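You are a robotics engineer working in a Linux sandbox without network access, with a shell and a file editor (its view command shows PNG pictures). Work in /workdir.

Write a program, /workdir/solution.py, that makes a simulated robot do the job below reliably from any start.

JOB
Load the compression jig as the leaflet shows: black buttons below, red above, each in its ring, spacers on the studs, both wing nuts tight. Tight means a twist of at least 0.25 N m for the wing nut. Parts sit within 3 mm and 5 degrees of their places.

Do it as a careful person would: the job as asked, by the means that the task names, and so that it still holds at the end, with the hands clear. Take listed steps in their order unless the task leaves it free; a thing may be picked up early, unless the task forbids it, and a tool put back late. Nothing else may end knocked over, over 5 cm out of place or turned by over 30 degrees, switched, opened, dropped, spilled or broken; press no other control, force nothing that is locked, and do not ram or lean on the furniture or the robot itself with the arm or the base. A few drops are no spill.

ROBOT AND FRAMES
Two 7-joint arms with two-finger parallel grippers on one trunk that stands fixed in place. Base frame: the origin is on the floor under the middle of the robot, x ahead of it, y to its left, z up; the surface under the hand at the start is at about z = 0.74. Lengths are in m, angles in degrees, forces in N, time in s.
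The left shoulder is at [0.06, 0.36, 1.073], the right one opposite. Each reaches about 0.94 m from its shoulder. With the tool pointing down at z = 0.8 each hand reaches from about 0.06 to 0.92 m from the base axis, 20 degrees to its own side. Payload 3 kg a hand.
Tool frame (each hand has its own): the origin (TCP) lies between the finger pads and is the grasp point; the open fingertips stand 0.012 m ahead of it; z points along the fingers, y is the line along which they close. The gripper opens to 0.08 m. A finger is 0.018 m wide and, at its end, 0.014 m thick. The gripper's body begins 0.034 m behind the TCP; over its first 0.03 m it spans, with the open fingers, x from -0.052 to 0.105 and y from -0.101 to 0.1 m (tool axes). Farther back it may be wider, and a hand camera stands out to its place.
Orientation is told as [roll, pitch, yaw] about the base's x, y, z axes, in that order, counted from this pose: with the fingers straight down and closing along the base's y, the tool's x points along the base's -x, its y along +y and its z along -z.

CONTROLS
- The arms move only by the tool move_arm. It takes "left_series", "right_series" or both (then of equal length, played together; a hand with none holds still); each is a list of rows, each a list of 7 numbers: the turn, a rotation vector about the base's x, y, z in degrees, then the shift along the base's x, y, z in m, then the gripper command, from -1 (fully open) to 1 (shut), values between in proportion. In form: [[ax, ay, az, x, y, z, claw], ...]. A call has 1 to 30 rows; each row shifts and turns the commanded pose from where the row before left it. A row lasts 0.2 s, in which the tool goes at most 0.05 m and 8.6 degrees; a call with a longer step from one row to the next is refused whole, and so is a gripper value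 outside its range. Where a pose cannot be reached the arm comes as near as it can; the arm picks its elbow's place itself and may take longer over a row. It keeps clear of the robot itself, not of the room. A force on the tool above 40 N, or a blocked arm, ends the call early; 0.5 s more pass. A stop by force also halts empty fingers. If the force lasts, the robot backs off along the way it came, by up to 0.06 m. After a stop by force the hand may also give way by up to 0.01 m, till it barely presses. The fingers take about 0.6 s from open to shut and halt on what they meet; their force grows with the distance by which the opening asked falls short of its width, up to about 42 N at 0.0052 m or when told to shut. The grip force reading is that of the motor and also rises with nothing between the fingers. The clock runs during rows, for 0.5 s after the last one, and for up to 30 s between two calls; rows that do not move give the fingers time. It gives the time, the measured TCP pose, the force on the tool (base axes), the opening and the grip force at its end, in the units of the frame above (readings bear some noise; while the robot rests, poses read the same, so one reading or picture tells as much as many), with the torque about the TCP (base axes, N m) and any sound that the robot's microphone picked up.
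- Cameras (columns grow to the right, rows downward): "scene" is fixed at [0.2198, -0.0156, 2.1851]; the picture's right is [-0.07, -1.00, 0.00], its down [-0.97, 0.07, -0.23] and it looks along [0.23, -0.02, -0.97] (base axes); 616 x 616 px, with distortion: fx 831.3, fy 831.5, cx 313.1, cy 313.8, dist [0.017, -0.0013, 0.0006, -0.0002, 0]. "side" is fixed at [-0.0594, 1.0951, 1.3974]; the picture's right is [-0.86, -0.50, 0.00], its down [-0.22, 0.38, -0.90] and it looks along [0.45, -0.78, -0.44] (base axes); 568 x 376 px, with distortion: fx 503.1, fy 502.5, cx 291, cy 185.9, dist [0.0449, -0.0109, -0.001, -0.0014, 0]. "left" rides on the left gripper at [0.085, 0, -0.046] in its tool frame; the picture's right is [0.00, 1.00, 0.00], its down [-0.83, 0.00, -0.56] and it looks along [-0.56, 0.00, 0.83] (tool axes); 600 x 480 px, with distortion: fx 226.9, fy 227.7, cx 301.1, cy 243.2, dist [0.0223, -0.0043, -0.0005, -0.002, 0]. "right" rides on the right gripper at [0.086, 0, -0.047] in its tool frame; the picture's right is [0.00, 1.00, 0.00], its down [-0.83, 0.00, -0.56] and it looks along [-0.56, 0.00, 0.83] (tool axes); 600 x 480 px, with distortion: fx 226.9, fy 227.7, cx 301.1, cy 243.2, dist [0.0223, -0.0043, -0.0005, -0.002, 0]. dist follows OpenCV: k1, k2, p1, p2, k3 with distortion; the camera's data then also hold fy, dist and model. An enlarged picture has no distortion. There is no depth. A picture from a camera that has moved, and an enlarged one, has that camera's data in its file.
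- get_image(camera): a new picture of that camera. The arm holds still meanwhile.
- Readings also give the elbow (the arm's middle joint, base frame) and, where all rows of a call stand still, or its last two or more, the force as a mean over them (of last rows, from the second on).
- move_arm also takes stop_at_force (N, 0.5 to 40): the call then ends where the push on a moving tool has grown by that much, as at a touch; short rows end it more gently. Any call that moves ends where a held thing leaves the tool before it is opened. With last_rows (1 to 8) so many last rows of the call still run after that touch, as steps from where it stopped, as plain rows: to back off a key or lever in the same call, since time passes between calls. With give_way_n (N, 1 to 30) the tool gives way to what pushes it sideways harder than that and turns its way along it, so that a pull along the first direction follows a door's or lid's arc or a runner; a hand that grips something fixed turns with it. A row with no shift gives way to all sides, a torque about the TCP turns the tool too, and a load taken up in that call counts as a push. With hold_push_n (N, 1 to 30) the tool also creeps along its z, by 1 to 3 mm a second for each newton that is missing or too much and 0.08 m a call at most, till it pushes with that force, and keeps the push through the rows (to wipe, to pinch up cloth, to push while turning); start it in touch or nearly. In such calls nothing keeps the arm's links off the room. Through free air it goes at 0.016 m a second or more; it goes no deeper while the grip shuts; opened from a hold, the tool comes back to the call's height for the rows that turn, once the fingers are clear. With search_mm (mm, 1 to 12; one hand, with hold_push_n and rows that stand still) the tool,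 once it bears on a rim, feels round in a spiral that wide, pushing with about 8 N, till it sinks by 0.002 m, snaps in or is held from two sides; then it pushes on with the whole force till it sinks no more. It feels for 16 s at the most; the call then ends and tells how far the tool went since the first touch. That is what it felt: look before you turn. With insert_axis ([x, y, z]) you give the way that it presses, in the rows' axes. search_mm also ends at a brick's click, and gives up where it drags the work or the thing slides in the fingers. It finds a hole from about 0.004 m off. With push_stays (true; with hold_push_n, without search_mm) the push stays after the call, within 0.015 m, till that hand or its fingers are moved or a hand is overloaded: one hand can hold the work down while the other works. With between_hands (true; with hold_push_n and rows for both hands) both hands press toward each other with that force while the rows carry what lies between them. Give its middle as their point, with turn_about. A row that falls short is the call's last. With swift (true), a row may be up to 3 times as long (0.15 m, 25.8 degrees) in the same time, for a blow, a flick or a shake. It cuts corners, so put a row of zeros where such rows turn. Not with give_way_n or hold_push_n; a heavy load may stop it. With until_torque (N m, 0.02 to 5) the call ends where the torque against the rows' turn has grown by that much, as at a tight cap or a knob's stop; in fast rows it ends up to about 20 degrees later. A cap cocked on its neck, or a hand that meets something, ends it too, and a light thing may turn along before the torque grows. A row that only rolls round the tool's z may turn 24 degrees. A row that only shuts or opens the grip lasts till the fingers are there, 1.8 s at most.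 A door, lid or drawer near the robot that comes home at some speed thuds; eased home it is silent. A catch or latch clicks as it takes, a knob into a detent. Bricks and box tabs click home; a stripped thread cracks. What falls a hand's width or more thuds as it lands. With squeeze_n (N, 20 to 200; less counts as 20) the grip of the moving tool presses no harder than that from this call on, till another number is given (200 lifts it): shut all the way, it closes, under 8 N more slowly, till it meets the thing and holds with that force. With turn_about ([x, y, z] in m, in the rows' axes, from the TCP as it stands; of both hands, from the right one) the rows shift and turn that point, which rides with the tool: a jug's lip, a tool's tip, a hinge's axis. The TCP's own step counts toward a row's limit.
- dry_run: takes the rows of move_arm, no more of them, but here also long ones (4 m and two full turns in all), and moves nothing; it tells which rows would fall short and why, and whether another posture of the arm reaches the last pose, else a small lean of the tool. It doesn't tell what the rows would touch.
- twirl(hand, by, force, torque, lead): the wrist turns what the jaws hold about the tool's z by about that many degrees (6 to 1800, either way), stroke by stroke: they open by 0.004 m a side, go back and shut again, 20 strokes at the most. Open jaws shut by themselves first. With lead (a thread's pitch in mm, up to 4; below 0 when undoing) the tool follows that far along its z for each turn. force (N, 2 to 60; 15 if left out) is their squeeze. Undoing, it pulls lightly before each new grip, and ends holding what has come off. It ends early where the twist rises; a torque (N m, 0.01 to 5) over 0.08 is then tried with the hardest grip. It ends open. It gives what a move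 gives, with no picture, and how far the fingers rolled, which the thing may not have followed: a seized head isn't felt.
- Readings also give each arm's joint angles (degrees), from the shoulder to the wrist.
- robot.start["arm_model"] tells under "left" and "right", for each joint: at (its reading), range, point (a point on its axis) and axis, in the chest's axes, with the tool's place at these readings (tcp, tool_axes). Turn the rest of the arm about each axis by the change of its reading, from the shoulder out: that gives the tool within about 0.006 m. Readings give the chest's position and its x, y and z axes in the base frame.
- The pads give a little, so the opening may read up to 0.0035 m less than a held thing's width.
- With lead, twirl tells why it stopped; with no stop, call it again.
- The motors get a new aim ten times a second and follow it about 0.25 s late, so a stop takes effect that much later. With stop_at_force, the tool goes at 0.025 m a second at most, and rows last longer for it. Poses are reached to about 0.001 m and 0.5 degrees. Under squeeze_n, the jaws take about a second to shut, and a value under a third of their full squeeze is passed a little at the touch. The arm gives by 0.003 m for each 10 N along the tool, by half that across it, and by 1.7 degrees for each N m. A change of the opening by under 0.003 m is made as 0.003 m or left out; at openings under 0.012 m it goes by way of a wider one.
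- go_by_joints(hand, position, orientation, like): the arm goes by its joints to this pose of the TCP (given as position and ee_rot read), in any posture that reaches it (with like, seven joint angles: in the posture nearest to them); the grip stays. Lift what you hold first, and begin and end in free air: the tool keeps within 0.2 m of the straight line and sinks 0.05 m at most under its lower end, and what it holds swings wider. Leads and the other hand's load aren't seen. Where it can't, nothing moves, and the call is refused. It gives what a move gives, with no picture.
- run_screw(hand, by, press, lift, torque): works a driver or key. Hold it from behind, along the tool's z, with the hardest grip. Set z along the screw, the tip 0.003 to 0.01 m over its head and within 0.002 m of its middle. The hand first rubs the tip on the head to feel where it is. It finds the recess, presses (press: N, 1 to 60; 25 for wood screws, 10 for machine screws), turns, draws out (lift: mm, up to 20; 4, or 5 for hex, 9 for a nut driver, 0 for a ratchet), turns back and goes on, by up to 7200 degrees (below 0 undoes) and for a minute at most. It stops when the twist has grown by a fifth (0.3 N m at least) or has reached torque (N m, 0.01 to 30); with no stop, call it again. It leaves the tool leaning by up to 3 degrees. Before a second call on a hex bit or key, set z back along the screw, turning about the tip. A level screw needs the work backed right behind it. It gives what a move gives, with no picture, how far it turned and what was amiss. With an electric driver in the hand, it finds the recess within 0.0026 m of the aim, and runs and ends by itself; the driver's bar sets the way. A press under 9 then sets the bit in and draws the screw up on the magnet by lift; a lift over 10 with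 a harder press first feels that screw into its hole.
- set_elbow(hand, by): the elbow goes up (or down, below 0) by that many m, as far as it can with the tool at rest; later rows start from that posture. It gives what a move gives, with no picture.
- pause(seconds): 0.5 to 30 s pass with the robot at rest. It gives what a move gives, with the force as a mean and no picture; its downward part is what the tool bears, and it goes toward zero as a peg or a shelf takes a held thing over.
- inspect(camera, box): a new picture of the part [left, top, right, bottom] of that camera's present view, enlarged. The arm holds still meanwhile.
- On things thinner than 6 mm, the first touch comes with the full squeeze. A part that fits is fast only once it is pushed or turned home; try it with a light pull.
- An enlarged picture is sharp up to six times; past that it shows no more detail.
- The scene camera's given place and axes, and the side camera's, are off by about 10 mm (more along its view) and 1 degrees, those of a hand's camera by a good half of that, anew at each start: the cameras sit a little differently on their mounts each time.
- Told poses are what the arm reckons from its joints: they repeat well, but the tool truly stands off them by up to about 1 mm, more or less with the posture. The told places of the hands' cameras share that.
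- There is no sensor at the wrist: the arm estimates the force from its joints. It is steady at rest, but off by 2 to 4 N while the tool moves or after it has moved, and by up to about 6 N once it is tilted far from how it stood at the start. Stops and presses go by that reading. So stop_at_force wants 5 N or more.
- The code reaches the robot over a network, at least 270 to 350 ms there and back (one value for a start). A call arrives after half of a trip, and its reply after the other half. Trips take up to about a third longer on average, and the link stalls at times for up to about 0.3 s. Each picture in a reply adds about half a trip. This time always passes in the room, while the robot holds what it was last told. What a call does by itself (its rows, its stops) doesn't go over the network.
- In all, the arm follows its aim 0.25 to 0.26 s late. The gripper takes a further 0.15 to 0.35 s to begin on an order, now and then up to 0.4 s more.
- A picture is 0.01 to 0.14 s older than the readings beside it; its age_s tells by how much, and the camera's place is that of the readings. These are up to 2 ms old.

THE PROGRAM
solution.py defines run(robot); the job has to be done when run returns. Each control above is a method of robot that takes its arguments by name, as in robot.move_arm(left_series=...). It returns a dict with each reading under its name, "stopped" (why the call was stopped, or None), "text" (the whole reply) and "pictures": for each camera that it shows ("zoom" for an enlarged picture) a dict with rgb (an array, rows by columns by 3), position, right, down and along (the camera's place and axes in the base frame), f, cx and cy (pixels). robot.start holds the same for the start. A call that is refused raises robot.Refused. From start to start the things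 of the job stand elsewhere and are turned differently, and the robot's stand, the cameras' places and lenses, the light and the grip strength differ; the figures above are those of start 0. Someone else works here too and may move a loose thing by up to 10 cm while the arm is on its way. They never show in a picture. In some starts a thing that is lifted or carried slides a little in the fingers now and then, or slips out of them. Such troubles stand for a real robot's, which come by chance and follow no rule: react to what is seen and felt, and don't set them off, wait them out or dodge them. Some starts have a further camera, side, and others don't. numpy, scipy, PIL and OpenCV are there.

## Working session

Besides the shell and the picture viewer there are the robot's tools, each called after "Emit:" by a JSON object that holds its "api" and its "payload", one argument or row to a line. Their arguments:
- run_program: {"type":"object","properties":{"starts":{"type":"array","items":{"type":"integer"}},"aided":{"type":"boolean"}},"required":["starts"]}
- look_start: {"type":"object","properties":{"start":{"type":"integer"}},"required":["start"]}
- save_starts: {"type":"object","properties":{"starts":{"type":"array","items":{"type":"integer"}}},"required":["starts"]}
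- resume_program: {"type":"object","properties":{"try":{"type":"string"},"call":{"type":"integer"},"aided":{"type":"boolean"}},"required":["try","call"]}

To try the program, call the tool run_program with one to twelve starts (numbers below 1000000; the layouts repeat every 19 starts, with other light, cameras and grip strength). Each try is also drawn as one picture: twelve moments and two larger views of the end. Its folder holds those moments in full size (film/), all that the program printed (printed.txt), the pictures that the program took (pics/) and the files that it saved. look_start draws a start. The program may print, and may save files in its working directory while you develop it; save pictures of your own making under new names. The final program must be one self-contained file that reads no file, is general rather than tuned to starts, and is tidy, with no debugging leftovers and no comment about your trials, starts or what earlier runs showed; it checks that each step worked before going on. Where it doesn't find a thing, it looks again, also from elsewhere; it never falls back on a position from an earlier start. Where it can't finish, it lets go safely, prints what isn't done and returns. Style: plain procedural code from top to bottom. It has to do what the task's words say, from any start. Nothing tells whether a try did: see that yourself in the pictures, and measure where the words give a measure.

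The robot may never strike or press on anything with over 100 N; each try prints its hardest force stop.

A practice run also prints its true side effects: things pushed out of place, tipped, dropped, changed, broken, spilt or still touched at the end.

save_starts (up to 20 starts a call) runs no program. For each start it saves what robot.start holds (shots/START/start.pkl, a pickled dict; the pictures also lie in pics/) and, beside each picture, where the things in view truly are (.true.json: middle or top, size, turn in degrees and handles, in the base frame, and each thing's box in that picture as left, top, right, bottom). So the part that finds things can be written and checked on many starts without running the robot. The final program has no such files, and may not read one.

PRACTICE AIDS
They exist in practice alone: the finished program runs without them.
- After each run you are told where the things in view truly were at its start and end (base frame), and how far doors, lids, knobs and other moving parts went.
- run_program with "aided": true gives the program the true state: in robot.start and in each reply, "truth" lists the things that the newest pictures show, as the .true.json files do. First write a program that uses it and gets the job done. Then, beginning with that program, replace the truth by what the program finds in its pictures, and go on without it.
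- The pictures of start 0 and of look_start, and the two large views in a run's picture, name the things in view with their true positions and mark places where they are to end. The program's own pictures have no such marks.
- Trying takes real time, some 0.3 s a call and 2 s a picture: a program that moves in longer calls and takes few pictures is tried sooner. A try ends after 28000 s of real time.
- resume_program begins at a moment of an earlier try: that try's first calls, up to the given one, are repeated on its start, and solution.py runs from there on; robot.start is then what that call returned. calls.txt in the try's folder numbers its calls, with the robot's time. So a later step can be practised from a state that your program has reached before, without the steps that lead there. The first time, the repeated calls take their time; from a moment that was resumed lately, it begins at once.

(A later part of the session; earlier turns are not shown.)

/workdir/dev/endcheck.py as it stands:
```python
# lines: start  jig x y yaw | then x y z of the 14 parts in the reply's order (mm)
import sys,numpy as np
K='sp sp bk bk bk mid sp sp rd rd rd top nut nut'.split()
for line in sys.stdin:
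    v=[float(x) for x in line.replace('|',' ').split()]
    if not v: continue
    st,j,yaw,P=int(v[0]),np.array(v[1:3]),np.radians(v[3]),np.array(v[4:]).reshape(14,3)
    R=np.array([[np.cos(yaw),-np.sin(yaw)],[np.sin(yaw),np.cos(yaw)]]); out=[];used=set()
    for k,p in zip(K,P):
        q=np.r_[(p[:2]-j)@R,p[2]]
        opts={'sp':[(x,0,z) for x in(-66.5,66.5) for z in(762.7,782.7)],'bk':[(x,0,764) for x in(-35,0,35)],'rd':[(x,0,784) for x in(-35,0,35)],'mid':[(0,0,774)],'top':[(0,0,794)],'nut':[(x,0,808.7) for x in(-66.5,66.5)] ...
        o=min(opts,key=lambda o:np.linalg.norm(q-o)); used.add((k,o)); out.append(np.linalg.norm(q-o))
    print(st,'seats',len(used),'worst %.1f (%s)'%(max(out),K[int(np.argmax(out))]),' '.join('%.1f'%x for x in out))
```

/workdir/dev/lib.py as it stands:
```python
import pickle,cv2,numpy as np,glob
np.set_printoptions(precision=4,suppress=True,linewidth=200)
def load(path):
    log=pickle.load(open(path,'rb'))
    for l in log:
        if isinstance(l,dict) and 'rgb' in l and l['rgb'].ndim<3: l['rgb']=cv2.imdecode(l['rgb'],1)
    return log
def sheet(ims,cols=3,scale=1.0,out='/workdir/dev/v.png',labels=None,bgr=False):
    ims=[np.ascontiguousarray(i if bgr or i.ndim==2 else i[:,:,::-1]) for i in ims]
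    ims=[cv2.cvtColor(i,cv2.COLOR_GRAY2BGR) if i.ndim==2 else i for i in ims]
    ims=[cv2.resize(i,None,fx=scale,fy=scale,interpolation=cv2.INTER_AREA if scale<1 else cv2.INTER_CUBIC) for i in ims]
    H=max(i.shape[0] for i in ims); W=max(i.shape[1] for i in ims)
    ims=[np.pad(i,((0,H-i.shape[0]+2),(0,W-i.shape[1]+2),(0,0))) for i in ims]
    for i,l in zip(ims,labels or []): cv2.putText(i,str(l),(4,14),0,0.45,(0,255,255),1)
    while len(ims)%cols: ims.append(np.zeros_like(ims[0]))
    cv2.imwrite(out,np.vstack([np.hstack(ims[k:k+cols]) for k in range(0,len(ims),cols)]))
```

```bash
cd /workdir && python3 dev/endcheck.py <<'E'
179 684 67 -62.5| 653 126 763 714 8 763 699 36 764 667 99 764 684 67 764 683 67 774 653 126 783 715 7 783 684 67 784 667 99 784 700 36 784 684 67 794 715 7 809 653 126 809
180 439 -288 -35| 494 -326 763 384 -250 783 410 -269 764 439 -288 764 468 -308 764 438 -288 774 383 -250 763 494 -326 783 411 -269 784 440 -289 784 469 -309 784 439 -288 794 494 -326 809 384 -250 809
181 529 12 6| 462 5 763 462 5 783 563 15 764 494 8 764 528 12 764 529 12 774 595 19 783 595 19 763 564 15 784 496 9 784 529 12 784 528 12 794 462 5 809 595 19 809
182 541 -199 58| 505 -255 763 577 -143 783 560 -169 764 541 -198 764 522 -228 764 542 -199 774 577 -143 763 506 -255 783 560 -169 784 541 -198 784 521 -229 784 541 -198 794 505 -255 809 577 -142 809
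183 548 -127 40| 599 -84 763 497 -170 783 575 -104 764 548 -127 764 522 -149 764 549 -126 774 599 -84 783 497 -170 763 522 -149 784 548 -127 784 575 -105 784 548 -128 794 600 -84 809 497 -170 809
184 392 92 160| 328 114 783 455 69 763 359 103 764 392 92 764 424 79 764 391 92 774 329 114 763 454 69 783 391 91 784 425 79 784 358 103 784 391 92 794 329 114 809 455 69 809
185 606 -182 -178| 539 -185 783 539 -184 763 572 -183 764 606 -182 764 641 -182 764 607 -183 774 672 -180 763 672 -181 783 641 -181 784 572 -183 784 606 -183 784 605 -182 794 673 -181 809 539 -184 809
187 635 -188 -86| 640 -255 763 630 -122 783 635 -187 764 638 -223 764 632 -153 764 635 -188 774 640 -254 783 630 -122 763 636 -188 784 638 -221 784 633 -152 784 636 -187 795 630 -121 809 640 -255 809
188 621 -69 -25| 682 -98 763 561 -41 783 590 -55 764 653 -84 764 622 -69 764 622 -69 774 682 -98 783 561 -41 763 590 -55 784 621 -70 784 654 -85 784 621 -70 794 682 -98 809 560 -41 809
189 551 3 -16| 615 -15 783 487 22 783 517 13 764 584 -6 764 550 4 764 551 4 774 486 21 763 615 -15 763 552 4 784 517 13 784 586 -6 784 550 3 794 615 -15 809 486 22 809
E
ls runs/064_start178/pics | grep png | tr '\n' ' '; echo; ls runs/064_start186/pics | grep png | tr '\n' ' '; echo; sed -n 105,150p runs/064_start186/calls.txt | tr '\n' ';'; python3 - <<'E'
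import cv2,numpy as np,glob
fs=[f for f in sorted(glob.glob('/workdir/runs/064_start178/pics/*.png')) if '/000' not in f][:20]
ims=[cv2.putText(cv2.resize(cv2.imread(f),(400,320)),f.split('/')[-1][:-4],(5,20),0,0.6,(0,0,255),2) for f in fs]
cv2.imwrite('/tmp/a.png',np.vstack([np.hstack(ims[i:i+5]) for i in range(0,20,5)]))
E
```

```text
179 seats 14 worst 1.3 (bk) 0.4 0.8 1.2 1.3 0.0 1.0 0.4 1.1 0.0 1.3 0.2 0.0 1.1 0.4
180 seats 14 worst 1.6 (rd) 0.6 0.6 1.1 0.0 0.3 1.0 1.6 0.6 1.3 1.4 1.6 0.0 0.6 0.6
181 seats 14 worst 1.9 (rd) 0.9 0.9 1.0 0.4 1.0 0.0 0.3 0.3 0.7 1.9 0.0 1.0 0.9 0.3
182 seats 14 worst 1.5 (rd) 0.9 0.9 0.6 1.0 0.8 1.0 0.9 0.6 0.6 1.0 1.5 1.0 0.9 1.0
183 seats 14 worst 1.4 (mid) 0.4 0.4 0.5 0.0 1.0 1.4 0.4 0.4 1.0 0.0 0.5 1.0 1.1 0.4
184 seats 14 worst 1.7 (sp) 1.7 0.6 1.0 0.0 1.4 1.0 1.0 0.6 1.4 1.0 1.5 1.0 1.0 0.6
185 seats 14 worst 1.5 (nut) 0.9 0.7 1.0 0.0 1.2 1.4 0.6 1.4 0.2 1.0 1.0 1.0 1.5 0.7
187 seats 14 worst 2.0 (rd) 0.8 0.6 1.0 0.6 0.6 0.0 0.6 0.6 1.0 2.0 1.2 1.7 0.8 0.8
188 seats 14 worst 1.8 (rd) 1.2 0.4 1.1 0.3 1.0 1.0 1.2 0.4 1.1 1.0 1.8 1.0 1.2 0.8
189 seats 14 worst 1.5 (rd) 0.5 0.7 0.5 0.9 1.4 1.0 1.2 0.5 1.4 0.5 1.5 1.0 0.5 1.3
000_left.png 000_right.png 000_scene.png 000_side.png 004_right.png 006_right.png 009_right.png 013_left.png 015_left.png 018_left.png 021_zoom.png 023_zoom.png 026_zoom.png 028_zoom.png 032_zoom.png 035_zoom.png 037_zoom.png 040_right.png 042_right.png 045_right.png 049_left.png 052_left.png 054_left.png 058_zoom.png 061_zoom.png 065_zoom.png 067_zoom.png 070_right.png 072_right.png 074_right.png 078_left.png 080_left.png 083_left.png 087_zoom.png 089_zoom.png 092_zoom.png 094_zoom.png 097_right.png 099_right.png 101_right.png 105_left.png 107_left.png 109_left.png 113_zoom.png 115_zoom.png 119_zoom.png 121_zoom.png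 
000_left.png 000_right.png 000_scene.png 000_side.png 003_right.png 006_right.png 009_right.png 013_left.png 015_left.png 018_left.png 021_zoom.png 023_zoom.png 026_zoom.png 028_zoom.png 032_zoom.png 035_zoom.png 037_zoom.png 040_zoom.png 043_zoom.png 049_zoom.png 050_zoom.png 058_zoom.png 061_zoom.png 065_zoom.png 072_zoom.png 073_zoom.png 080_zoom.png 084_zoom.png 090_zoom.png 091_zoom.png 095_zoom.png 100_zoom.png 102_zoom.png 108_zoom.png 109_zoom.png 112_zoom.png 118_zoom.png 120_zoom.png 123_zoom.png 125_zoom.png 136_zoom.png 142_zoom.png 143_zoom.png 146_zoom.png 151_zoom.png 153_zoom.png 162_right.png 164_right.png 166_right.png 170_left.png 172_left.png 174_left.png 178_zoom.png 180_right.png 182_right.png 184_right.png 188_left.png 190_left.png 192_left.png 196_right.png 198_right.png 200_right.png 203_left.png 205_left.png 208_left.png 211_zoom.png 213_zoom.png 216_right.png 218_right.png 220_right.png 223_left.png 225_left.png 227_left.png 231_right.png 233_right.png 235_right.png 238_left.png 240_left.png 243_left.png 246_right.png 248_right.png 250_right.png 254_left.png 256_left.png 258_left.png 261_zoom.png 263_zoom.png 271_zoom.png 273_zoom.png 275_right.png 277_right.png 280_right.png 283_left.png 285_left.png 287_left.png 290_right.png 293_right.png 295_right.png 298_left.png 300_left.png 302_left.png 306_right.png 308_right.png 310_right.png 313_left.png 315_left.png 317_left.png 
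105 220.7 s move_arm;106 222.3 s move_arm;107 223.7 s move_arm;108 225.7 s move_arm;109 226.0 s inspect;110 228.7 s move_arm;111 230.7 s move_arm;112 232.3 s move_arm;113 234.6 s move_arm;114 234.9 s inspect;115 235.5 s inspect;116 237.4 s move_arm;117 239.0 s move_arm;118 239.4 s inspect;119 241.1 s move_arm;120 242.5 s move_arm;121 246.1 s move_arm;122 246.4 s inspect;123 250.3 s move_arm;124 250.6 s inspect;125 253.3 s move_arm;126 255.3 s move_arm;127 257.0 s move_arm;128 260.7 s move_arm;129 262.4 s move_arm;130 263.7 s move_arm;131 267.6 s move_arm;132 267.8 s get_image;133 270.4 s move_arm;134 270.7 s get_image;135 273.4 s move_arm;136 273.8 s get_image;137 278.1 s move_arm;138 281.1 s move_arm;139 281.4 s get_image;140 283.8 s move_arm;141 284.1 s get_image;142 286.9 s move_arm;143 287.2 s get_image;144 294.1 s move_arm;145 298.7 s move_arm;146 299.0 s inspect;147 302.8 s move_arm;148 303.1 s get_image;149 305.7 s move_arm;150 306.0 s get_image;
```

View /tmp/a.png

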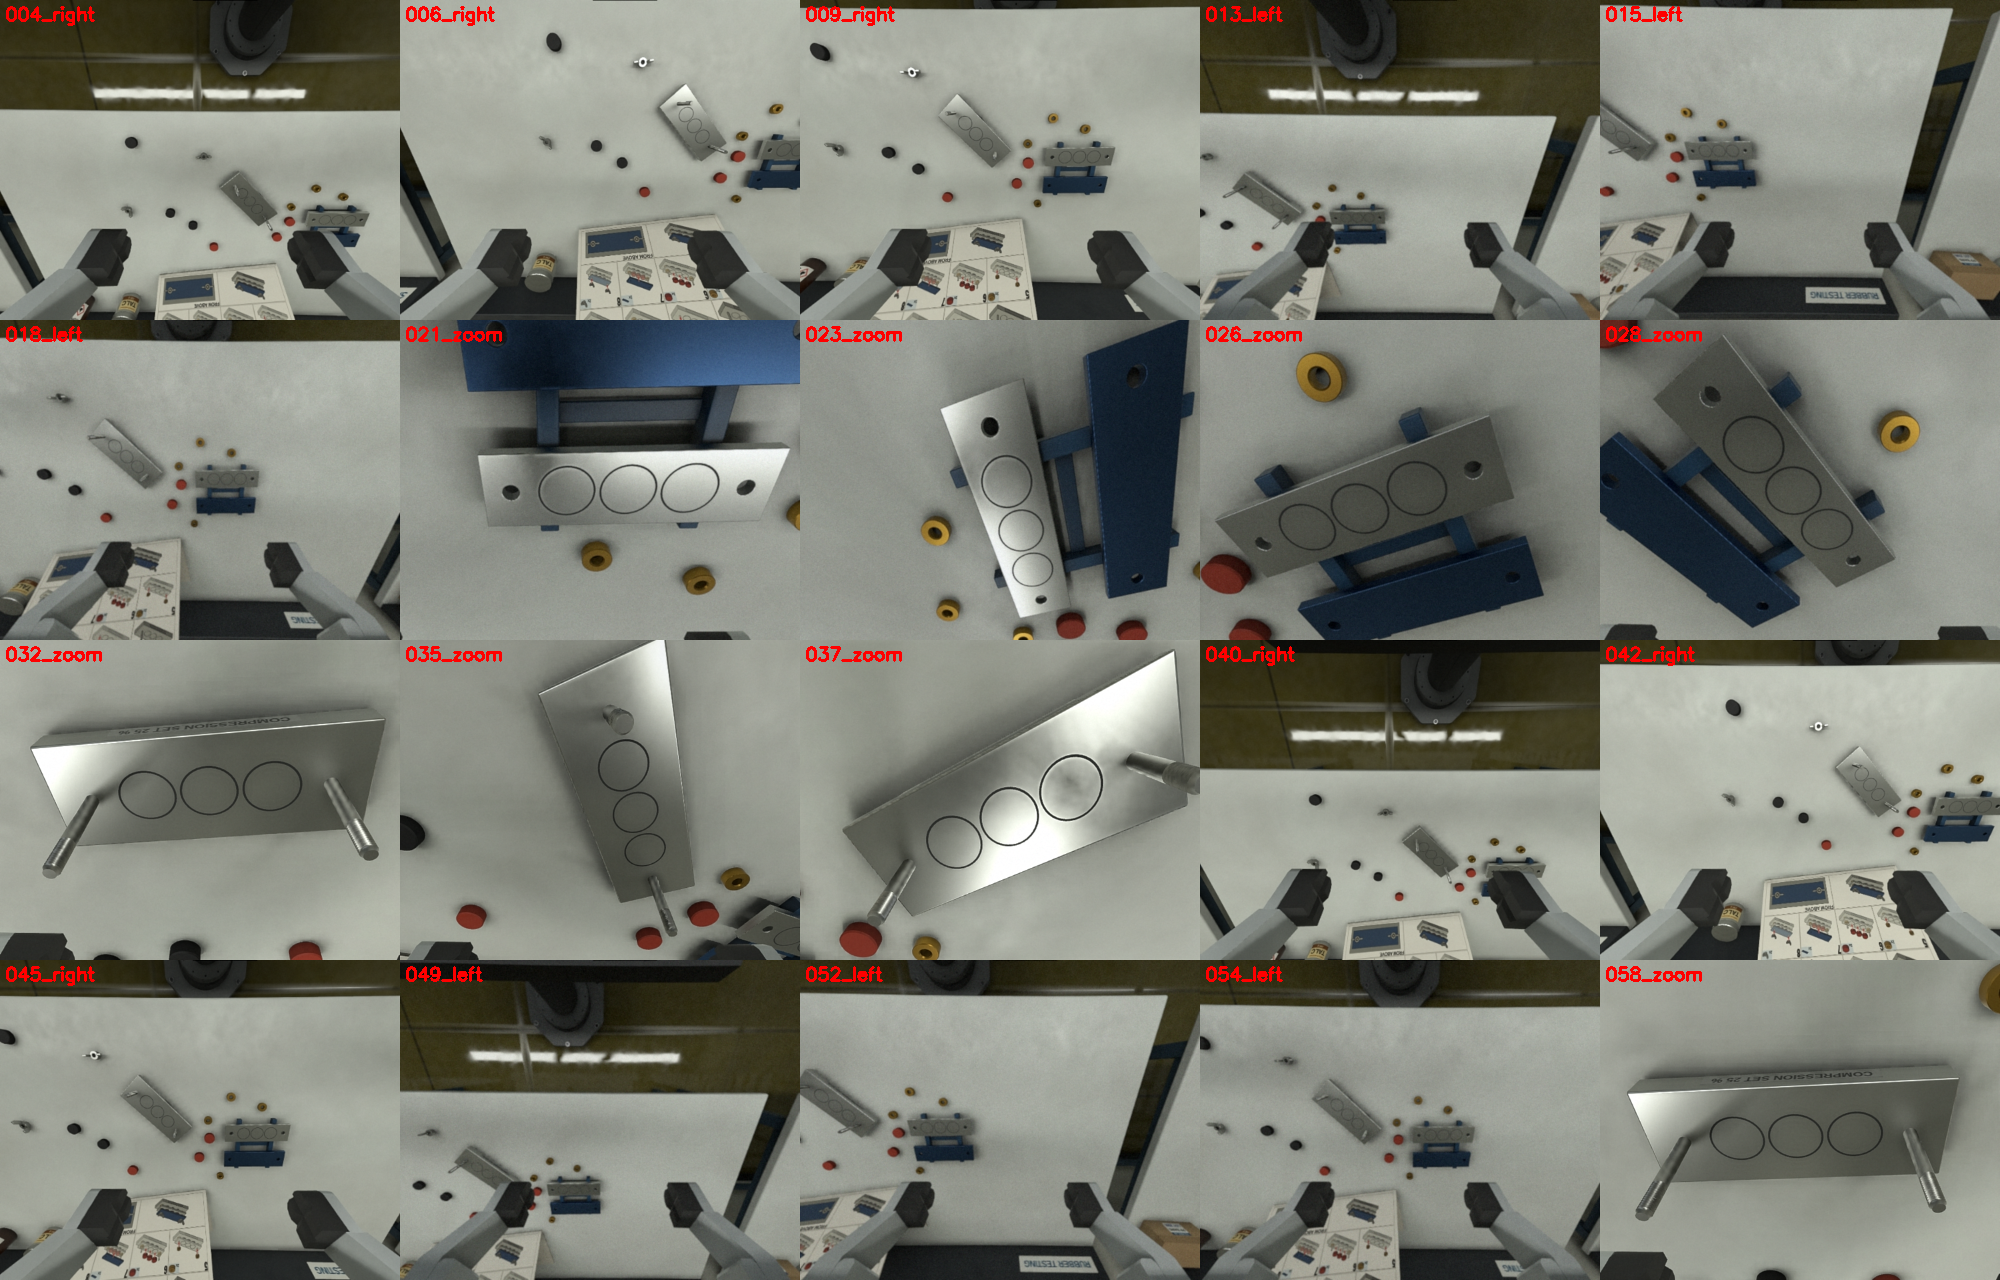

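View /workdir/runs/064_start186/film.png

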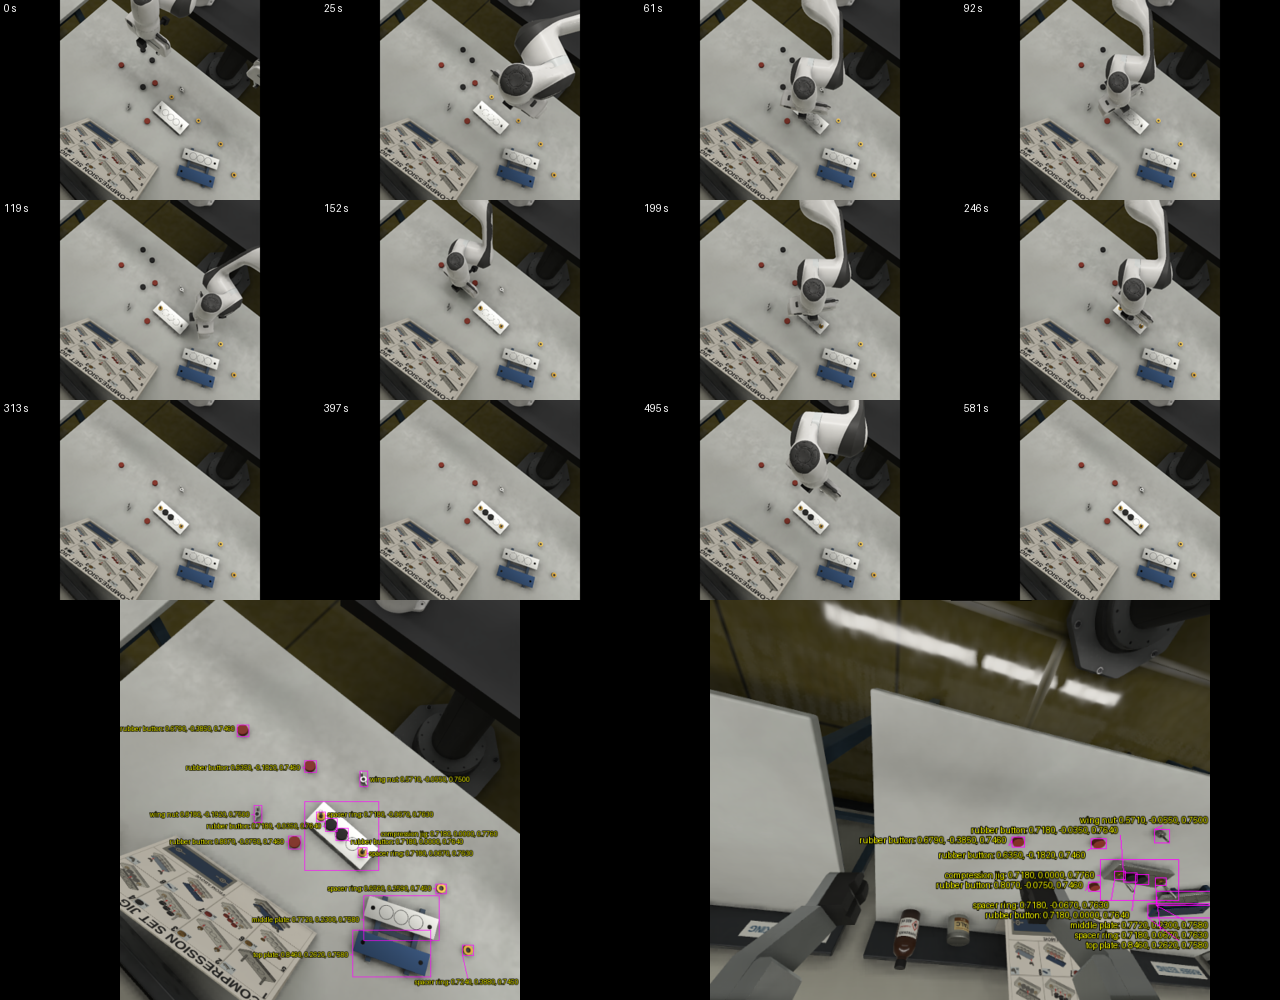

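Emit:
{"api": "save_starts", "payload": {
  "starts": [178]
}}

```text
shots/178: start.pkl, pics/000_scene.true.json, pics/000_right.true.json, pics/000_left.true.json, pics/000_side.true.json
```

```bash
cd /workdir && cmp solution.py dev/final_064.py && grep -n "^def " src/f_look.py && sed -n 1,260p src/f_look.py
```

```text
10:def stacked(s):
15:def stack_shape(s):
23:def solids_of(things):
27:def skins_of(things):
31:def loose_part(kind, pose):
35:def others(s, thing=None):
39:def covers(kind, pose, place, margin):
45:def middle_of(thing):
49:def lies_on_jig(s, thing):
53:def turned_about(pose, angles):
57:def views_of_bench(s, shift):
67:def ringed_things(views):
80:def calibrate(s, hand, kind, pose):
111:def get_bearings(s):
131:def place_jig(s, views, span=0.006, held=()):
143:def nearest_views(views, place):
150:def strays(s, views, kind):
165:def plate_sightings(s, views, maps, kind):
188:def sightings(s, views, maps, kind):
202:def take_stock(s, views):
224:def survey(s):
228:def lookout(s, hand, place, yaw, z=TRAVEL_Z):
238:def resting_poses(kind, place, yaw, levels):
252:def stands_clear(kind, pose, solids):
259:def examine(s, hand, thing):
288:def check_stack(s):
310:def count_as_loose(s, seat):
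316:def open_level(s):
323:def check_seat(s, views, seat):
335:def sits_well(seat, pose):


# ---------------------------------------------------------------- finding things

LEVEL = [0.005, 0.005, 0.0002, 0.1, 0.1, 4]
FREE = [0.005, 0.005, 0.005, 8, 8, 8]
SURE = 0.55


def stacked(s):
    """The jig and the parts on it, as kinds and poses."""
    return [("jig", s.jig)] + [(seat.kind, chained(s.jig, seat.filled)) for seat in s.seats if seat.filled]


def stack_shape(s):
    """The jig with the parts on it, as one shape. The nuts, which turn, are not part of it."""
    parts = [placed_shape(SHAPES[seat.kind], seat.filled) for seat in s.seats if seat.filled and seat.kind != "nut"]
    stack = joined(placed_shape(SHAPES["jig"], upright(0, 0, 0)), *parts)
    stack.rods = SHAPES["jig"].rods
    return stack


def solids_of(things):
    return [solid for kind, pose in things for solid in placed_solids(SHAPES[kind].solids, pose)]


def skins_of(things):
    return np.vstack([spot(pose, SHAPES[kind].skin) for kind, pose in things])


def loose_part(kind, pose):
    return SimpleNamespace(kind=kind, pose=pose, tries=0, misses=0)


def others(s, thing=None):
    return stacked(s) + [(other.kind, other.pose) for other in s.loose if other is not thing]


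def covers(kind, pose, place, margin):
    """Whether a thing's outline, widened by the margin, takes in a place."""
    local = (np.r_[place[:2], pose[0][2]] - pose[0]) @ pose[1]
    return bool((np.abs(local[:2]) < np.abs(SHAPES[kind].skin[:, :2]).max(0) + margin).all())


def middle_of(thing):
    return spot(thing.pose, SHAPES[thing.kind].skin.mean(0))


def lies_on_jig(s, thing):
    return any(covers("jig", s.jig, point, -0.002) for point in spot(thing.pose, SHAPES[thing.kind].skin[::5]))


def turned_about(pose, angles):
    return [(pose[0], turn([0, 0, angle]) @ pose[1]) for angle in angles]


def views_of_bench(s, shift):
    views = []
    for hand in HANDS:
        make_way(s, hand)
        for x, y in ((0.47, 0.26), (0.68, 0.34), (0.66, 0.06)):
            travel(s, hand, within_reach(s, hand, [x + shift[0], (y + shift[1]) * SIDE[hand], 1.08, 0, 14, 0]))
            views.append(snap(s, hand))
    return views


def ringed_things(views):
    """The best sightings of the empty jig and of the middle plate."""
    best = {}
    for view in views:
        for place, yaw, score in ring_rows(view)[:3]:
            fits = {kind: fit([view], SHAPES[kind], [upright(*place, BENCH + z, yaw) for z in levels], [], FREE, 0.012, 0.003)
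                    for kind, levels in (("jig", [0]), ("middle", [0, REST_TOP]))}
            kind = max(fits, key=lambda name: fits[name][1])
            if fits[kind][1] + score > best.get(kind, (None, 0.75))[1]:
                best[kind] = upright(*place, BENCH + REST_TOP * (kind == "middle"), yaw), fits[kind][1] + score
    return {kind: pose for kind, (pose, _) in best.items()}


def calibrate(s, hand, kind, pose):
    """Finds how the camera sits on the hand from four views of a row of rings; tells whether they agreed."""
    make_way(s, hand)
    sideways, looks = towards(heading(pose[0] - s.shoulder[hand]) + 90), []
    for swing, offset in ((-120, 0.03), (-40, -0.03), (40, 0.03), (120, -0.03)):
        place = np.r_[pose[0][:2], BENCH + 0.135] + offset * sideways
        travel(s, hand, within_reach(s, hand, np.r_[place, 0, 0, easy_yaw(s, hand, place) + swing]))
        view = snap(s, hand, spot(pose, SHAPES[kind].skin), 0.03)
        guesses = [nudged(pose, [0, 0, z, 0, 0, yaw]) for z in (0, -0.01, 0.01) for yaw in (0, -4, 4)]
        seen, quality = fit([view], SHAPES[kind], guesses, [], [0.01, 0.01, 0.01, 2, 2, 3], 0.032, 0.002)
        points, normals, painted, pixels, miss, trust = edge_misses(view, SHAPES[kind], seen, [], 2)
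        if quality < 0.4 or trust[painted].sum() < 60:
            return False
        looks.append((view, points[painted], normals[painted], (pixels + normals * miss[:, None])[painted], trust[painted]))
    slack = np.r_[[0.006] * 3, [0.6] * 3, 0.03, 0.03, 0.0001, 0.001, 0.001, 5, ([0.0003] * 3 + [0.1] * 3) * len(looks)]

    def misses(scaled):
        mount, target, *wobbles = (scaled * slack).reshape(-1, 6)
        offsets = [scaled]
        for (view, points, normals, pixels, trust), wobble in zip(looks, wobbles):
            expected = project(view, spot(nudged(pose, target), points), nudged(nudged(view.told, mount), wobble))
            offsets.append(2 * ((expected - pixels) * normals).sum(1) * trust)
        return np.concatenate(offsets)

    solved = least_squares(misses, np.zeros(len(slack)), loss="soft_l1")
    if np.abs(solved.x[12:]).max() > 3 or solved.fun.std() > 0.7:
        return False
    s.mount_error[hand] = solved.x[:6] * slack[:6]
    return True


def get_bearings(s):
    """Finds the jig, calibrates both hands' cameras and lists the parts."""
    waiting = list(HANDS[::-1])
    for shift in s.rng.uniform(-0.05, 0.05, (4, 2)) * np.arange(4).clip(0, 1)[:, None]:
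        views = views_of_bench(s, shift)
        ringed = ringed_things(views)
        if "jig" not in ringed:
            continue
        s.jig = ringed["jig"]
        for hand in list(waiting):
            kind = min(ringed, key=lambda name: abs(apart(ringed[name][0], s.shoulder[hand]) - 0.55) + 0.05 * (name != "jig"))
            if calibrate(s, hand, kind, ringed[kind]):
                waiting.remove(hand)
        if not waiting:
            for view in views:
                view.camera = nudged(view.told, s.mount_error[view.hand])
            return take_stock(s, views)
    raise RuntimeError("the jig was not found, or the cameras could not be calibrated on it")


def place_jig(s, views, span=0.006, held=()):
    """Fits the jig near where it last was; tells whether it is there. Its load helps where the view is hidden or far."""
    wide = span > 0.03
    guesses = turned_about(s.jig, range(-45, 46, 5) if wide else (0, -3, 3))
    shape, screens = (stack_shape(s), held) if held or span > 0.02 else (SHAPES["jig"], stacked(s)[1:])
    pose, quality = fit(views, shape, guesses, solids_of(screens), LEVEL, span, 0.004 if wide else 0.0015 + span / 20)
    if quality < 0.4:
        return False
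    s.jig = upright(*pose[0][:2], BENCH, heading(pose[1][:, 0]))
    return True


def nearest_views(views, place):
    """The two views that show a place best."""
    showing = [view for view in views if in_picture(view, project(view, place), 40)
               and unhidden(place[None], view.camera[0], view.screens)[0]]
    return sorted(showing or views, key=lambda view: apart(view.camera[0], place))[:2]


def strays(s, views, kind):
    """Sightings of a small part on the jig, away from the filled seats of its kind. A nut shows only on the top plate."""
    local, found = (GRID - s.jig[0][:2]) @ s.jig[1][:2, :2], []
    decks = [BASE_TOP] + [seat.place[2] + HEIGHT[seat.kind] for seat in s.seats if seat.filled and seat.kind in PLATES]
    for z in decks[2:] if kind == "nut" else {decks[0], decks[-1]}:
        maps, _ = merged_maps(views, BENCH + z + 0.007)
        free = (np.abs(local) < ([0.08, 0.021] if kind == "nut" else [0.1, 0.045])).all(2)
        for seat in s.seats:
            if seat.filled and seat.kind == kind:
                free &= np.linalg.norm(local - seat.place[:2], axis=2) > WIDTH[kind] / 2 + (0.015 if kind == "nut" else 0.005)
        share = averaged(free * (1 - maps["top"] if kind == "nut" else maps[kind]), disc(WIDTH[kind] / 2 - 0.001))
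        found += [(upright(*place, BENCH + z), score) for place, score in peaks(share, 0.45, WIDTH[kind])]
    return found


def plate_sightings(s, views, maps, kind):
    """Poses where the views may show a plate. One that was dropped may lean or lie higher, also on the jig."""
    guesses = blue_bars(maps, 0.036) if kind == "top" else [row[:2] for view in views for row in ring_rows(view)[:2]]
    heights, rolls, slack = [REST_TOP, 0], [0], LEVEL
    if kind in s.dropped:
        heights, rolls, slack = heights + [0.03, 0.045, 0.06, STUD_TOP], (0, 25, -25, 50, -50), FREE
        near = nearest_views(views, s.jig[0])
        guesses.append((s.jig[0][:2], heading(s.jig[1][:, 0])))
        for z in (0.02, 0.045, 0.07):
            if kind == "top":
                guesses += blue_bars(merged_maps(near, BENCH + z)[0], 0.02)
            else:
                guesses += [row[:2] for view in near for row in ring_rows(view, z)[:2]]
    found = []
    for place, yaw in guesses:
        near = nearest_views(views, np.r_[place, BENCH])
        poses = [nudged(upright(*place, BENCH + z, yaw), [0, 0, 0, roll, 0, 0]) for z in heights for roll in rolls]
        pose, quality = fit(near, SHAPES[kind], poses, [], slack, 0.018, 0.003)
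        if colour_agrees(near[0], kind, pose, []):
            found.append((pose, quality))
    return found


def sightings(s, views, maps, kind):
    """Poses where the views may show a loose part of a kind, with their scores."""
    if kind in PLATES:
        found, blocking = plate_sightings(s, views, maps, kind), [("jig", s.jig)] * (kind not in s.dropped)
    else:
        found = [(upright(*place, BENCH), score) for place, score in peaks(blob_scores(maps, kind), 0.25, WIDTH[kind] * 0.9)]
        blocking = [other for other in others(s) if other[0] == "jig" or kind == "nut"]
    found = [(pose, score) for pose, score in found if min(apart(pose[0], s.shoulder[hand]) for hand in HANDS) < 0.9
             and not any(covers(*other, pose[0], 0.012 if kind == "nut" else 0.003) for other in blocking)]
    if kind in s.dropped and kind not in PLATES:
        found += strays(s, nearest_views(views, s.jig[0]), kind)
    return found


def take_stock(s, views):
    """Lists the loose parts, the clutter and the bare places that the views show."""
    if not place_jig(s, nearest_views(views, s.jig[0]), 0.024):
        place_jig(s, nearest_views(views, s.jig[0]), 0.12)
    maps, shown = merged_maps(views, BENCH + 0.008)
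    top = bench_top(maps)
    s.inland, s.bare, beyond = depth_inside(top), depth_inside(top & (maps["bench"] > 0.6)), depth_inside(~top)
    s.loose = []
    for kind in (*PLATES, *BUTTONS, "spacer", "nut"):
        wanted = sum(seat.kind == kind and not seat.filled for seat in s.seats)
        found = sightings(s, views, maps, kind) if wanted else []
        doubt = [np.interp(beyond[cell(pose[0])], (0, 0.002, 0.012, 0.035), (0, 0.1, 0.1, 0.4))
                 + 0.3 * sum(k == kind and apart(p, pose[0]) < 0.012 for k, p in s.blanks) for pose, _ in found]
        for rank in np.argsort([less - score for less, (_, score) in zip(doubt, found)]):
            pose, score = found[rank]
            listed = any(other.kind == kind and covers(kind, other.pose, pose[0], 0.012 if kind == "nut" else 0.003) for other in s.loose)
            if wanted and score - doubt[rank] > 0.15 and not listed:
                s.loose.append(loose_part(kind, pose))
                wanted -= 1
    s.clutter = clutter_points(maps, shown, top, skins_of(others(s)))


def survey(s):
    take_stock(s, views_of_bench(s, s.rng.uniform(-0.04, 0.04, 2)))


def lookout(s, hand, place, yaw, z=TRAVEL_Z):
    """A stance from which the camera sees a place; beyond reach, one that faces it."""
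    stance = np.r_[place[:2], z, 0, 0, yaw]
    if spare_reach(s, hand, stance) < -0.03:
        stance[5] = heading(place - s.shoulder[hand]) + wrap(yaw - heading(place - s.shoulder[hand])) / 3
    stance = within_reach(s, hand, stance)
    stance[5] = easy_yaw(s, hand, stance) + np.clip(wrist_turn(s, hand, stance), -138, 138)
    return stance


def resting_poses(kind, place, yaw, levels):
    """The ways a part may lie at a place, on any of the levels."""
    if kind in PLATES:
        turns = [turn([0, 0, yaw + a]) @ turn([0, t, 0]) @ turn([r, 0, 0])
                 for a, t, r in product((0, -6, 6), (0, 10, -10, 20, -20), (0, 15, -15, 30, -30, 48, -48, 65, -65))]
    elif kind == "nut":
        turns = [turn([0, 0, a]) @ turn([r, 0, 0]) @ turn([0, 0, twist])
                 for r, twist in ((0, 0), (180, 0), (122, 0), (90, 20), (90, -20), (45, 0)) for a in range(0, 360 if r % 180 else 180, 15)]
    else:
        turns = [np.eye(3)] + [turn([0, 0, a]) @ turn([r, 0, 0]) for r in (30, 60, 90) for a in range(0, 360 if r < 90 else 180, 30)]
    skin = SHAPES[kind].skin
    return [(np.r_[place[:2] - (axes @ skin.mean(0))[:2], z - (skin @ axes[2]).min()], axes) for axes in turns for z in levels]


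def stands_clear(kind, pose, solids):
    """Whether a part with this pose would be outside the bench and the solids."""
    skin = spot(pose, SHAPES[kind].skin)
    depth = np.max([BENCH - skin[:, 2]] + [-(skin @ planes[:, :3].T + planes[:, 3]).max(1) for planes in solids], axis=0)
    return (depth > 0.0025).mean() < 0.04


def examine(s, hand, thing):
    """Fits a part's pose from where the hand is and, unless it plainly stands upright, from a second side too."""
```

```bash
cd /workdir && cat dev/t_167.py; echo ------; cat dev/t_167b.py; echo -----; cat dev/env.py; ls -d tries/* 2>/dev/null | tail -5; ls
```

```text
import sys; sys.path.insert(0,'/workdir/dev')
from env import *
import json, env, time
s=set_up(SimpleNamespace(start=pickle.load(open(f'/workdir/shots/167/start.pkl','rb'))))
R='/workdir/runs/060_start167/pics/'
F=lambda p:'<%.1f %.1f %.1f|%.1f %.1f %.1f>'%(*(p[0]*1e3),*Rotation.from_matrix(p[1]).as_euler('xyz',degrees=True))
def pic(n):
    d=json.load(open(R+n+'.json')); d={k:(np.array(v) if isinstance(v,list) else v) for k,v in d.items()}; d['rgb']=cv2.imread(R+n+'.png')[...,::-1].copy(); return d
s.jig=upright(0.718,0,BENCH,-90)
for x in s.seats[:-2]: x.filled=upright(*x.place)
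def V(n,h,w=0.08): s.now[h+'_width']=w; return as_view(s,h,pic(n))
if __name__=='__main__':
    for n in (322,331,333):
      for h in HANDS[:1]:
        v=V(f'{n}_zoom',h,0.032); s.jig=upright(0.718,0,BENCH,-90)
        jig,q=fit([v],stack_shape(s),[s.jig],[],[0.01,0.01,0.01,1,1,3],0.012,0.002)
        scr=solids_of([('jig',jig),('top',chained(jig,s.seats[11].filled))])
        seat=s.seats[12]; seat.filled=upright(-0.0665,0,0.065)
        for tilts,slack in (([(0,0)],ON_STUD),(list(product((-20,-10,0,10,20),repeat=2)),[0.003,0.003,0.003,8,8,8])):
            g=[nudged(p,[0,0,0,a,b,0]) for p in nut_guesses(jig,seat,[0.062,0.065,0.068,0.071],range(0,180,10)) for a,b in tilts]
            p,qq=fit([v],SHAPES['nut'],g,scr,slack,0.003*(len(tilts)>1),0.001); print(n,'%.2f'%q,F(chained(inverse(jig),p)),'%.2f'%qq)
        seat.filled=None
    print(STUD_TOP, s.seats[12].place, np.abs(SHAPES['jig'].skin).max(0), np.abs(SHAPES['top'].skin).max(0))
    s.jig=upright(0.718,0,BENCH,-90); s.seats[13].filled=upright(0.0665,0,0.0615,41); s.dropped={'nut'}
    views=[V(n,n[4:]) for n in '609_right 611_right 613_right 616_left 618_left 620_left'.split()]
    take_stock(s,views); print(F(s.jig),[(t.kind,F(t.pose)) for t in s.loose])
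    c=s.clutter; print('clutter near', c[np.hypot(*(c[:,:2]-[0.769,0.009]).T)<0.06].round(3).tolist())
    s.jig=upright(0.718,0,BENCH,-90)
    for clutter in (c, c[np.hypot(*(c[:,:2]-[0.72,0]).T)>0.12]):
        s.clutter=clutter; th=loose_part('nut',upright(0.769,0.009,BENCH,84)); s.loose=[th]
        g=best_grip(s,th,s.seats[12],HANDS); print('grip',g and (g.hand,g.stance.round(3),g.by_wings))
        env.make_way=lambda s,h:None; env.travel=lambda s,h,st:print('  drag',h,st.round(3)) or True; env.let_go=lambda *a:None; env.survey=lambda s:None
        s.blocked=[]; print('way',way_out(s,th)); drag_free(s,th)
------
from t_167 import *
print(HANDS)
env.make_way=lambda s,h:None; env.travel=lambda *a:None
for h,ns in (('left',(21,23,26,28)),('right',(32,35,38,40))):
  for kind,pose in (('jig',upright(0.718,0,BENCH,-90)),('middle',upright(0.772,0.23,BENCH+REST_TOP,-66))):
    it=iter(ns); env.snap=lambda s,hand,*a:V('%03d_zoom'%next(it),hand)
    ok=calibrate(s,h,kind,pose); print(h,kind,ok,s.mount_error[h].round(4))
    if ok: break
for n,h in ((314,'left'),(483,'right')):
    v=V(f'{n}_zoom',h,0.0165); tool=chained(v.told,inverse(s.told_mount[h])); print(n,stance_for(tool).round(4))
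    st=stance_for(tool); g=[g for g in grips('nut',upright(0.6,0,BENCH,0))][0]; print(' nominal',F(g.hold))
    s.stance[h]=st; g.hand=h; env.snap=lambda *a:v; h0=g.hold
    _fit=env.fit
    def pf(*a):
        r=_fit(*a); print('   fit',F(chained(inverse(tool),r[0])),'%.2f'%r[1]); return r
    env.fit=pf
    print(' follow',follow_slide(s,loose_part('nut',None),g),F(g.hold))
    for x in (-0.006,-0.004,-0.002,0,0.002,0.004,0.006):
        pose=chained(tool,(h0[0]+[x,0,0],h0[1]))
        gs=[nudged(pose,[0,0,z,0,t,0]) for z in np.arange(-0.008,0.003,0.001) for t in range(-30,31,6)]
        print('  x',x,end=''); pf([v],SHAPES['nut'],gs,[],[0.001,0.001,0.003,0.2,3,3],0,0.001)
    env.fit=_fit
-----
import sys,glob; sys.path.insert(0,'/workdir/dev')
from lib import *
for f in sorted(glob.glob('/workdir/src/[a-y]_*.py')): exec(compile(open(f).read(),f,'exec'))
stance_of=reading
KIND={'compression jig':'jig','spacer ring':'spacer','rubber button':'black','middle plate':'middle','top plate':'top','wing nut':'nut'}
def state(start):
    st=pickle.load(open(f'/workdir/shots/{start%19}/start.pkl','rb'))
    s=SimpleNamespace(now=st,told_mount={},mount_error={h:np.zeros(6) for h in HANDS},shoulder={h:np.array([0.06,0.36*SIDE[h],1.073]) for h in HANDS})
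    for h in HANDS:
        p,R=tool_pose(stance_of(s,h)); c=st['pictures'][h]; A=np.array([c['right'],c['down'],c['along']]).T; U,_,V=np.linalg.svd(A)
        s.told_mount[h]=((c['position']-p)@R,R.T@U@V)
    return s
def view_of(s,l):
    s.now=l['read']; return as_view(s,l['hand'],l)
def true_pose(t):
    return upright(t['centre'][0],t['centre'][1],t['foot_top_z'][0],t['yaw'])
def draw(view,kind,pose,screens=[],scale=2,crop=None,im=None):
    pts,n,pa=seen_edges(view,SHAPES[kind] if isinstance(kind,str) else kind,pose,screens); uv=project(view,spot(pose,pts))
    if im is None: im=cv2.resize(np.clip(view.rgb*170/np.percentile(view.rgb,80),0,255).astype('u1'),None,fx=scale,fy=scale,interpolation=cv2.INTER_CUBIC)
    for q in uv: cv2.circle(im,tuple(int(x) for x in np.round((q+0.5)*scale-0.5)),1,(0,255,0),-1)
    if crop:
        c=((project(view,spot(pose,[0,0,0.008]))+0.5)*scale).astype(int); c=np.clip(c,crop,np.array(im.shape[1::-1])-crop)
        im=im[c[1]-crop:c[1]+crop,c[0]-crop:c[0]+crop]
    return im
def replay(run):
    """state + function giving view n of a debug log"""
    st=int(run.split('start')[-1])%19
    s=set_up(SimpleNamespace(start=pickle.load(open(f'/workdir/shots/{st}/start.pkl','rb'))))
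    L=load(f'/workdir/runs/{run}/log.pkl')
    for l in L[:2]:
        s.now=l['read']; s.told_mount[l['hand']]=chained(inverse(tool_pose(stance_of(s,l['hand']))),told_camera(l)); s.lens[l['hand']]=as_view(s,l['hand'],l)
    last={l['hand']:l['mount'] for l in L}
    def view(n,final=True):
        l=L[n]; s.now=l['read']; s.stance={h:reading(s,h) for h in HANDS}; s.mount_error[l['hand']]=last[l['hand']] if final else l['mount']; s.jig=l['jig']
        for x,f in zip(s.seats,l['filled']): x.filled=f
        s.loose=[loose_part(k,p) for k,p in l['loose']]
        return as_view(s,l['hand'],l)
    return s,L,view
def P(t):
    a=[float(x) for x in t.replace('|',' ').strip('<>').split()]
    return np.array(a[:3])/1e3,Rotation.from_euler('xyz',a[3:],degrees=True).as_matrix()
def draw_hand(v,s,im,scale):
    tool=tool_pose(stance_of(s,v.hand))
    for lo,hi in hand_boxes(s.now[v.hand+'_width'])[5:]:
        C=np.array(list(product(*zip(lo,hi)))); uv=project(v,spot(tool,C))*scale
        for i in range(8):
            for j in range(i):
                if (C[i]!=C[j]).sum()==1: cv2.line(im,tuple(uv[i].astype(int).tolist()),tuple(uv[j].astype(int).tolist()),(255,0,255),1)
    return im
dev
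pics
runs
shots
solution.py
src
src_bak_ctx11a
src_bak_ctx12a
src_bak_ctx13a
src_bak_ctx5
src_bak_ctx6
src_bak_ctx7
src_bak_ctx8a
src_bak_ctx8b
src_bak_ctx9a
src_bak_run037
start0
```

```bash
cd /workdir; ls runs/064_start187 | head -20; for d in runs/064_start*; do echo "== $d"; cat $d/printed.txt | tail -8; grep -n -i "stopped\|force stop\|thud\|left the\|slip" $d/calls.txt | cut -c1-220 | head -6; done; head -5 runs/064_start187/calls.txt | cut -c1-250
```

```text
calls.txt
film
film.png
pics
printed.txt
solution.py
== runs/064_start178
Not done: the jig was not found, or the cameras could not be calibrated on it. Parts not in place: spacer, spacer, black, black, black, middle, spacer, spacer, red, red, red, top, nut, nut. The wing nuts are not tight.
== runs/064_start179
The jig is loaded and both wing nuts are tight.
== runs/064_start180
The jig is loaded and both wing nuts are tight.
== runs/064_start181
The jig is loaded and both wing nuts are tight.
== runs/064_start182
The jig is loaded and both wing nuts are tight.
== runs/064_start183
The jig is loaded and both wing nuts are tight.
== runs/064_start184
The jig is loaded and both wing nuts are tight.
== runs/064_start185
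The jig is loaded and both wing nuts are tight.
== runs/064_start186
Not done: a part (black) is not found within reach. Parts not in place: black, middle, spacer, spacer, red, red, red, top, nut, nut. The wing nuts are not tight.
== runs/064_start187
The jig is loaded and both wing nuts are tight.
== runs/064_start188
The jig is loaded and both wing nuts are tight.
== runs/064_start189
The jig is loaded and both wing nuts are tight.
1 4.0 s move_arm
2 5.5 s move_arm
3 5.8 s get_image
4 8.4 s move_arm
5 8.8 s get_image
```

```bash
cd /workdir && cmp solution.py dev/final_064.py && python3 -c "import ast;ast.parse(open('solution.py').read());print('parses')"; grep -n "open(\|pickle\|truth\|imwrite\|imread\|np.load\|np.save" solution.py; grep -n "print(" solution.py; grep -n "^import\|^from" solution.py
```

```text
parses
1600:    print("The buttons could not be seen from the side after tightening.")
1671:    print(f"Not done: {trouble}. Parts not in place: {', '.join(missing) or 'none'}. The wing nuts are not tight.")
1689:        print(f"Not done: a {crept[0].kind} button is off its ring." if crept else "The jig is loaded and both wing nuts are tight.")
3:from the side; if one has left its ring, the jig is opened down to it and loaded again.
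8:from functools import reduce
9:from itertools import product
10:from types import SimpleNamespace
12:import cv2
13:import numpy as np
14:from scipy.optimize import least_squares
15:from scipy.spatial import ConvexHull, cKDTree
16:from scipy.spatial.transform import Rotation
```

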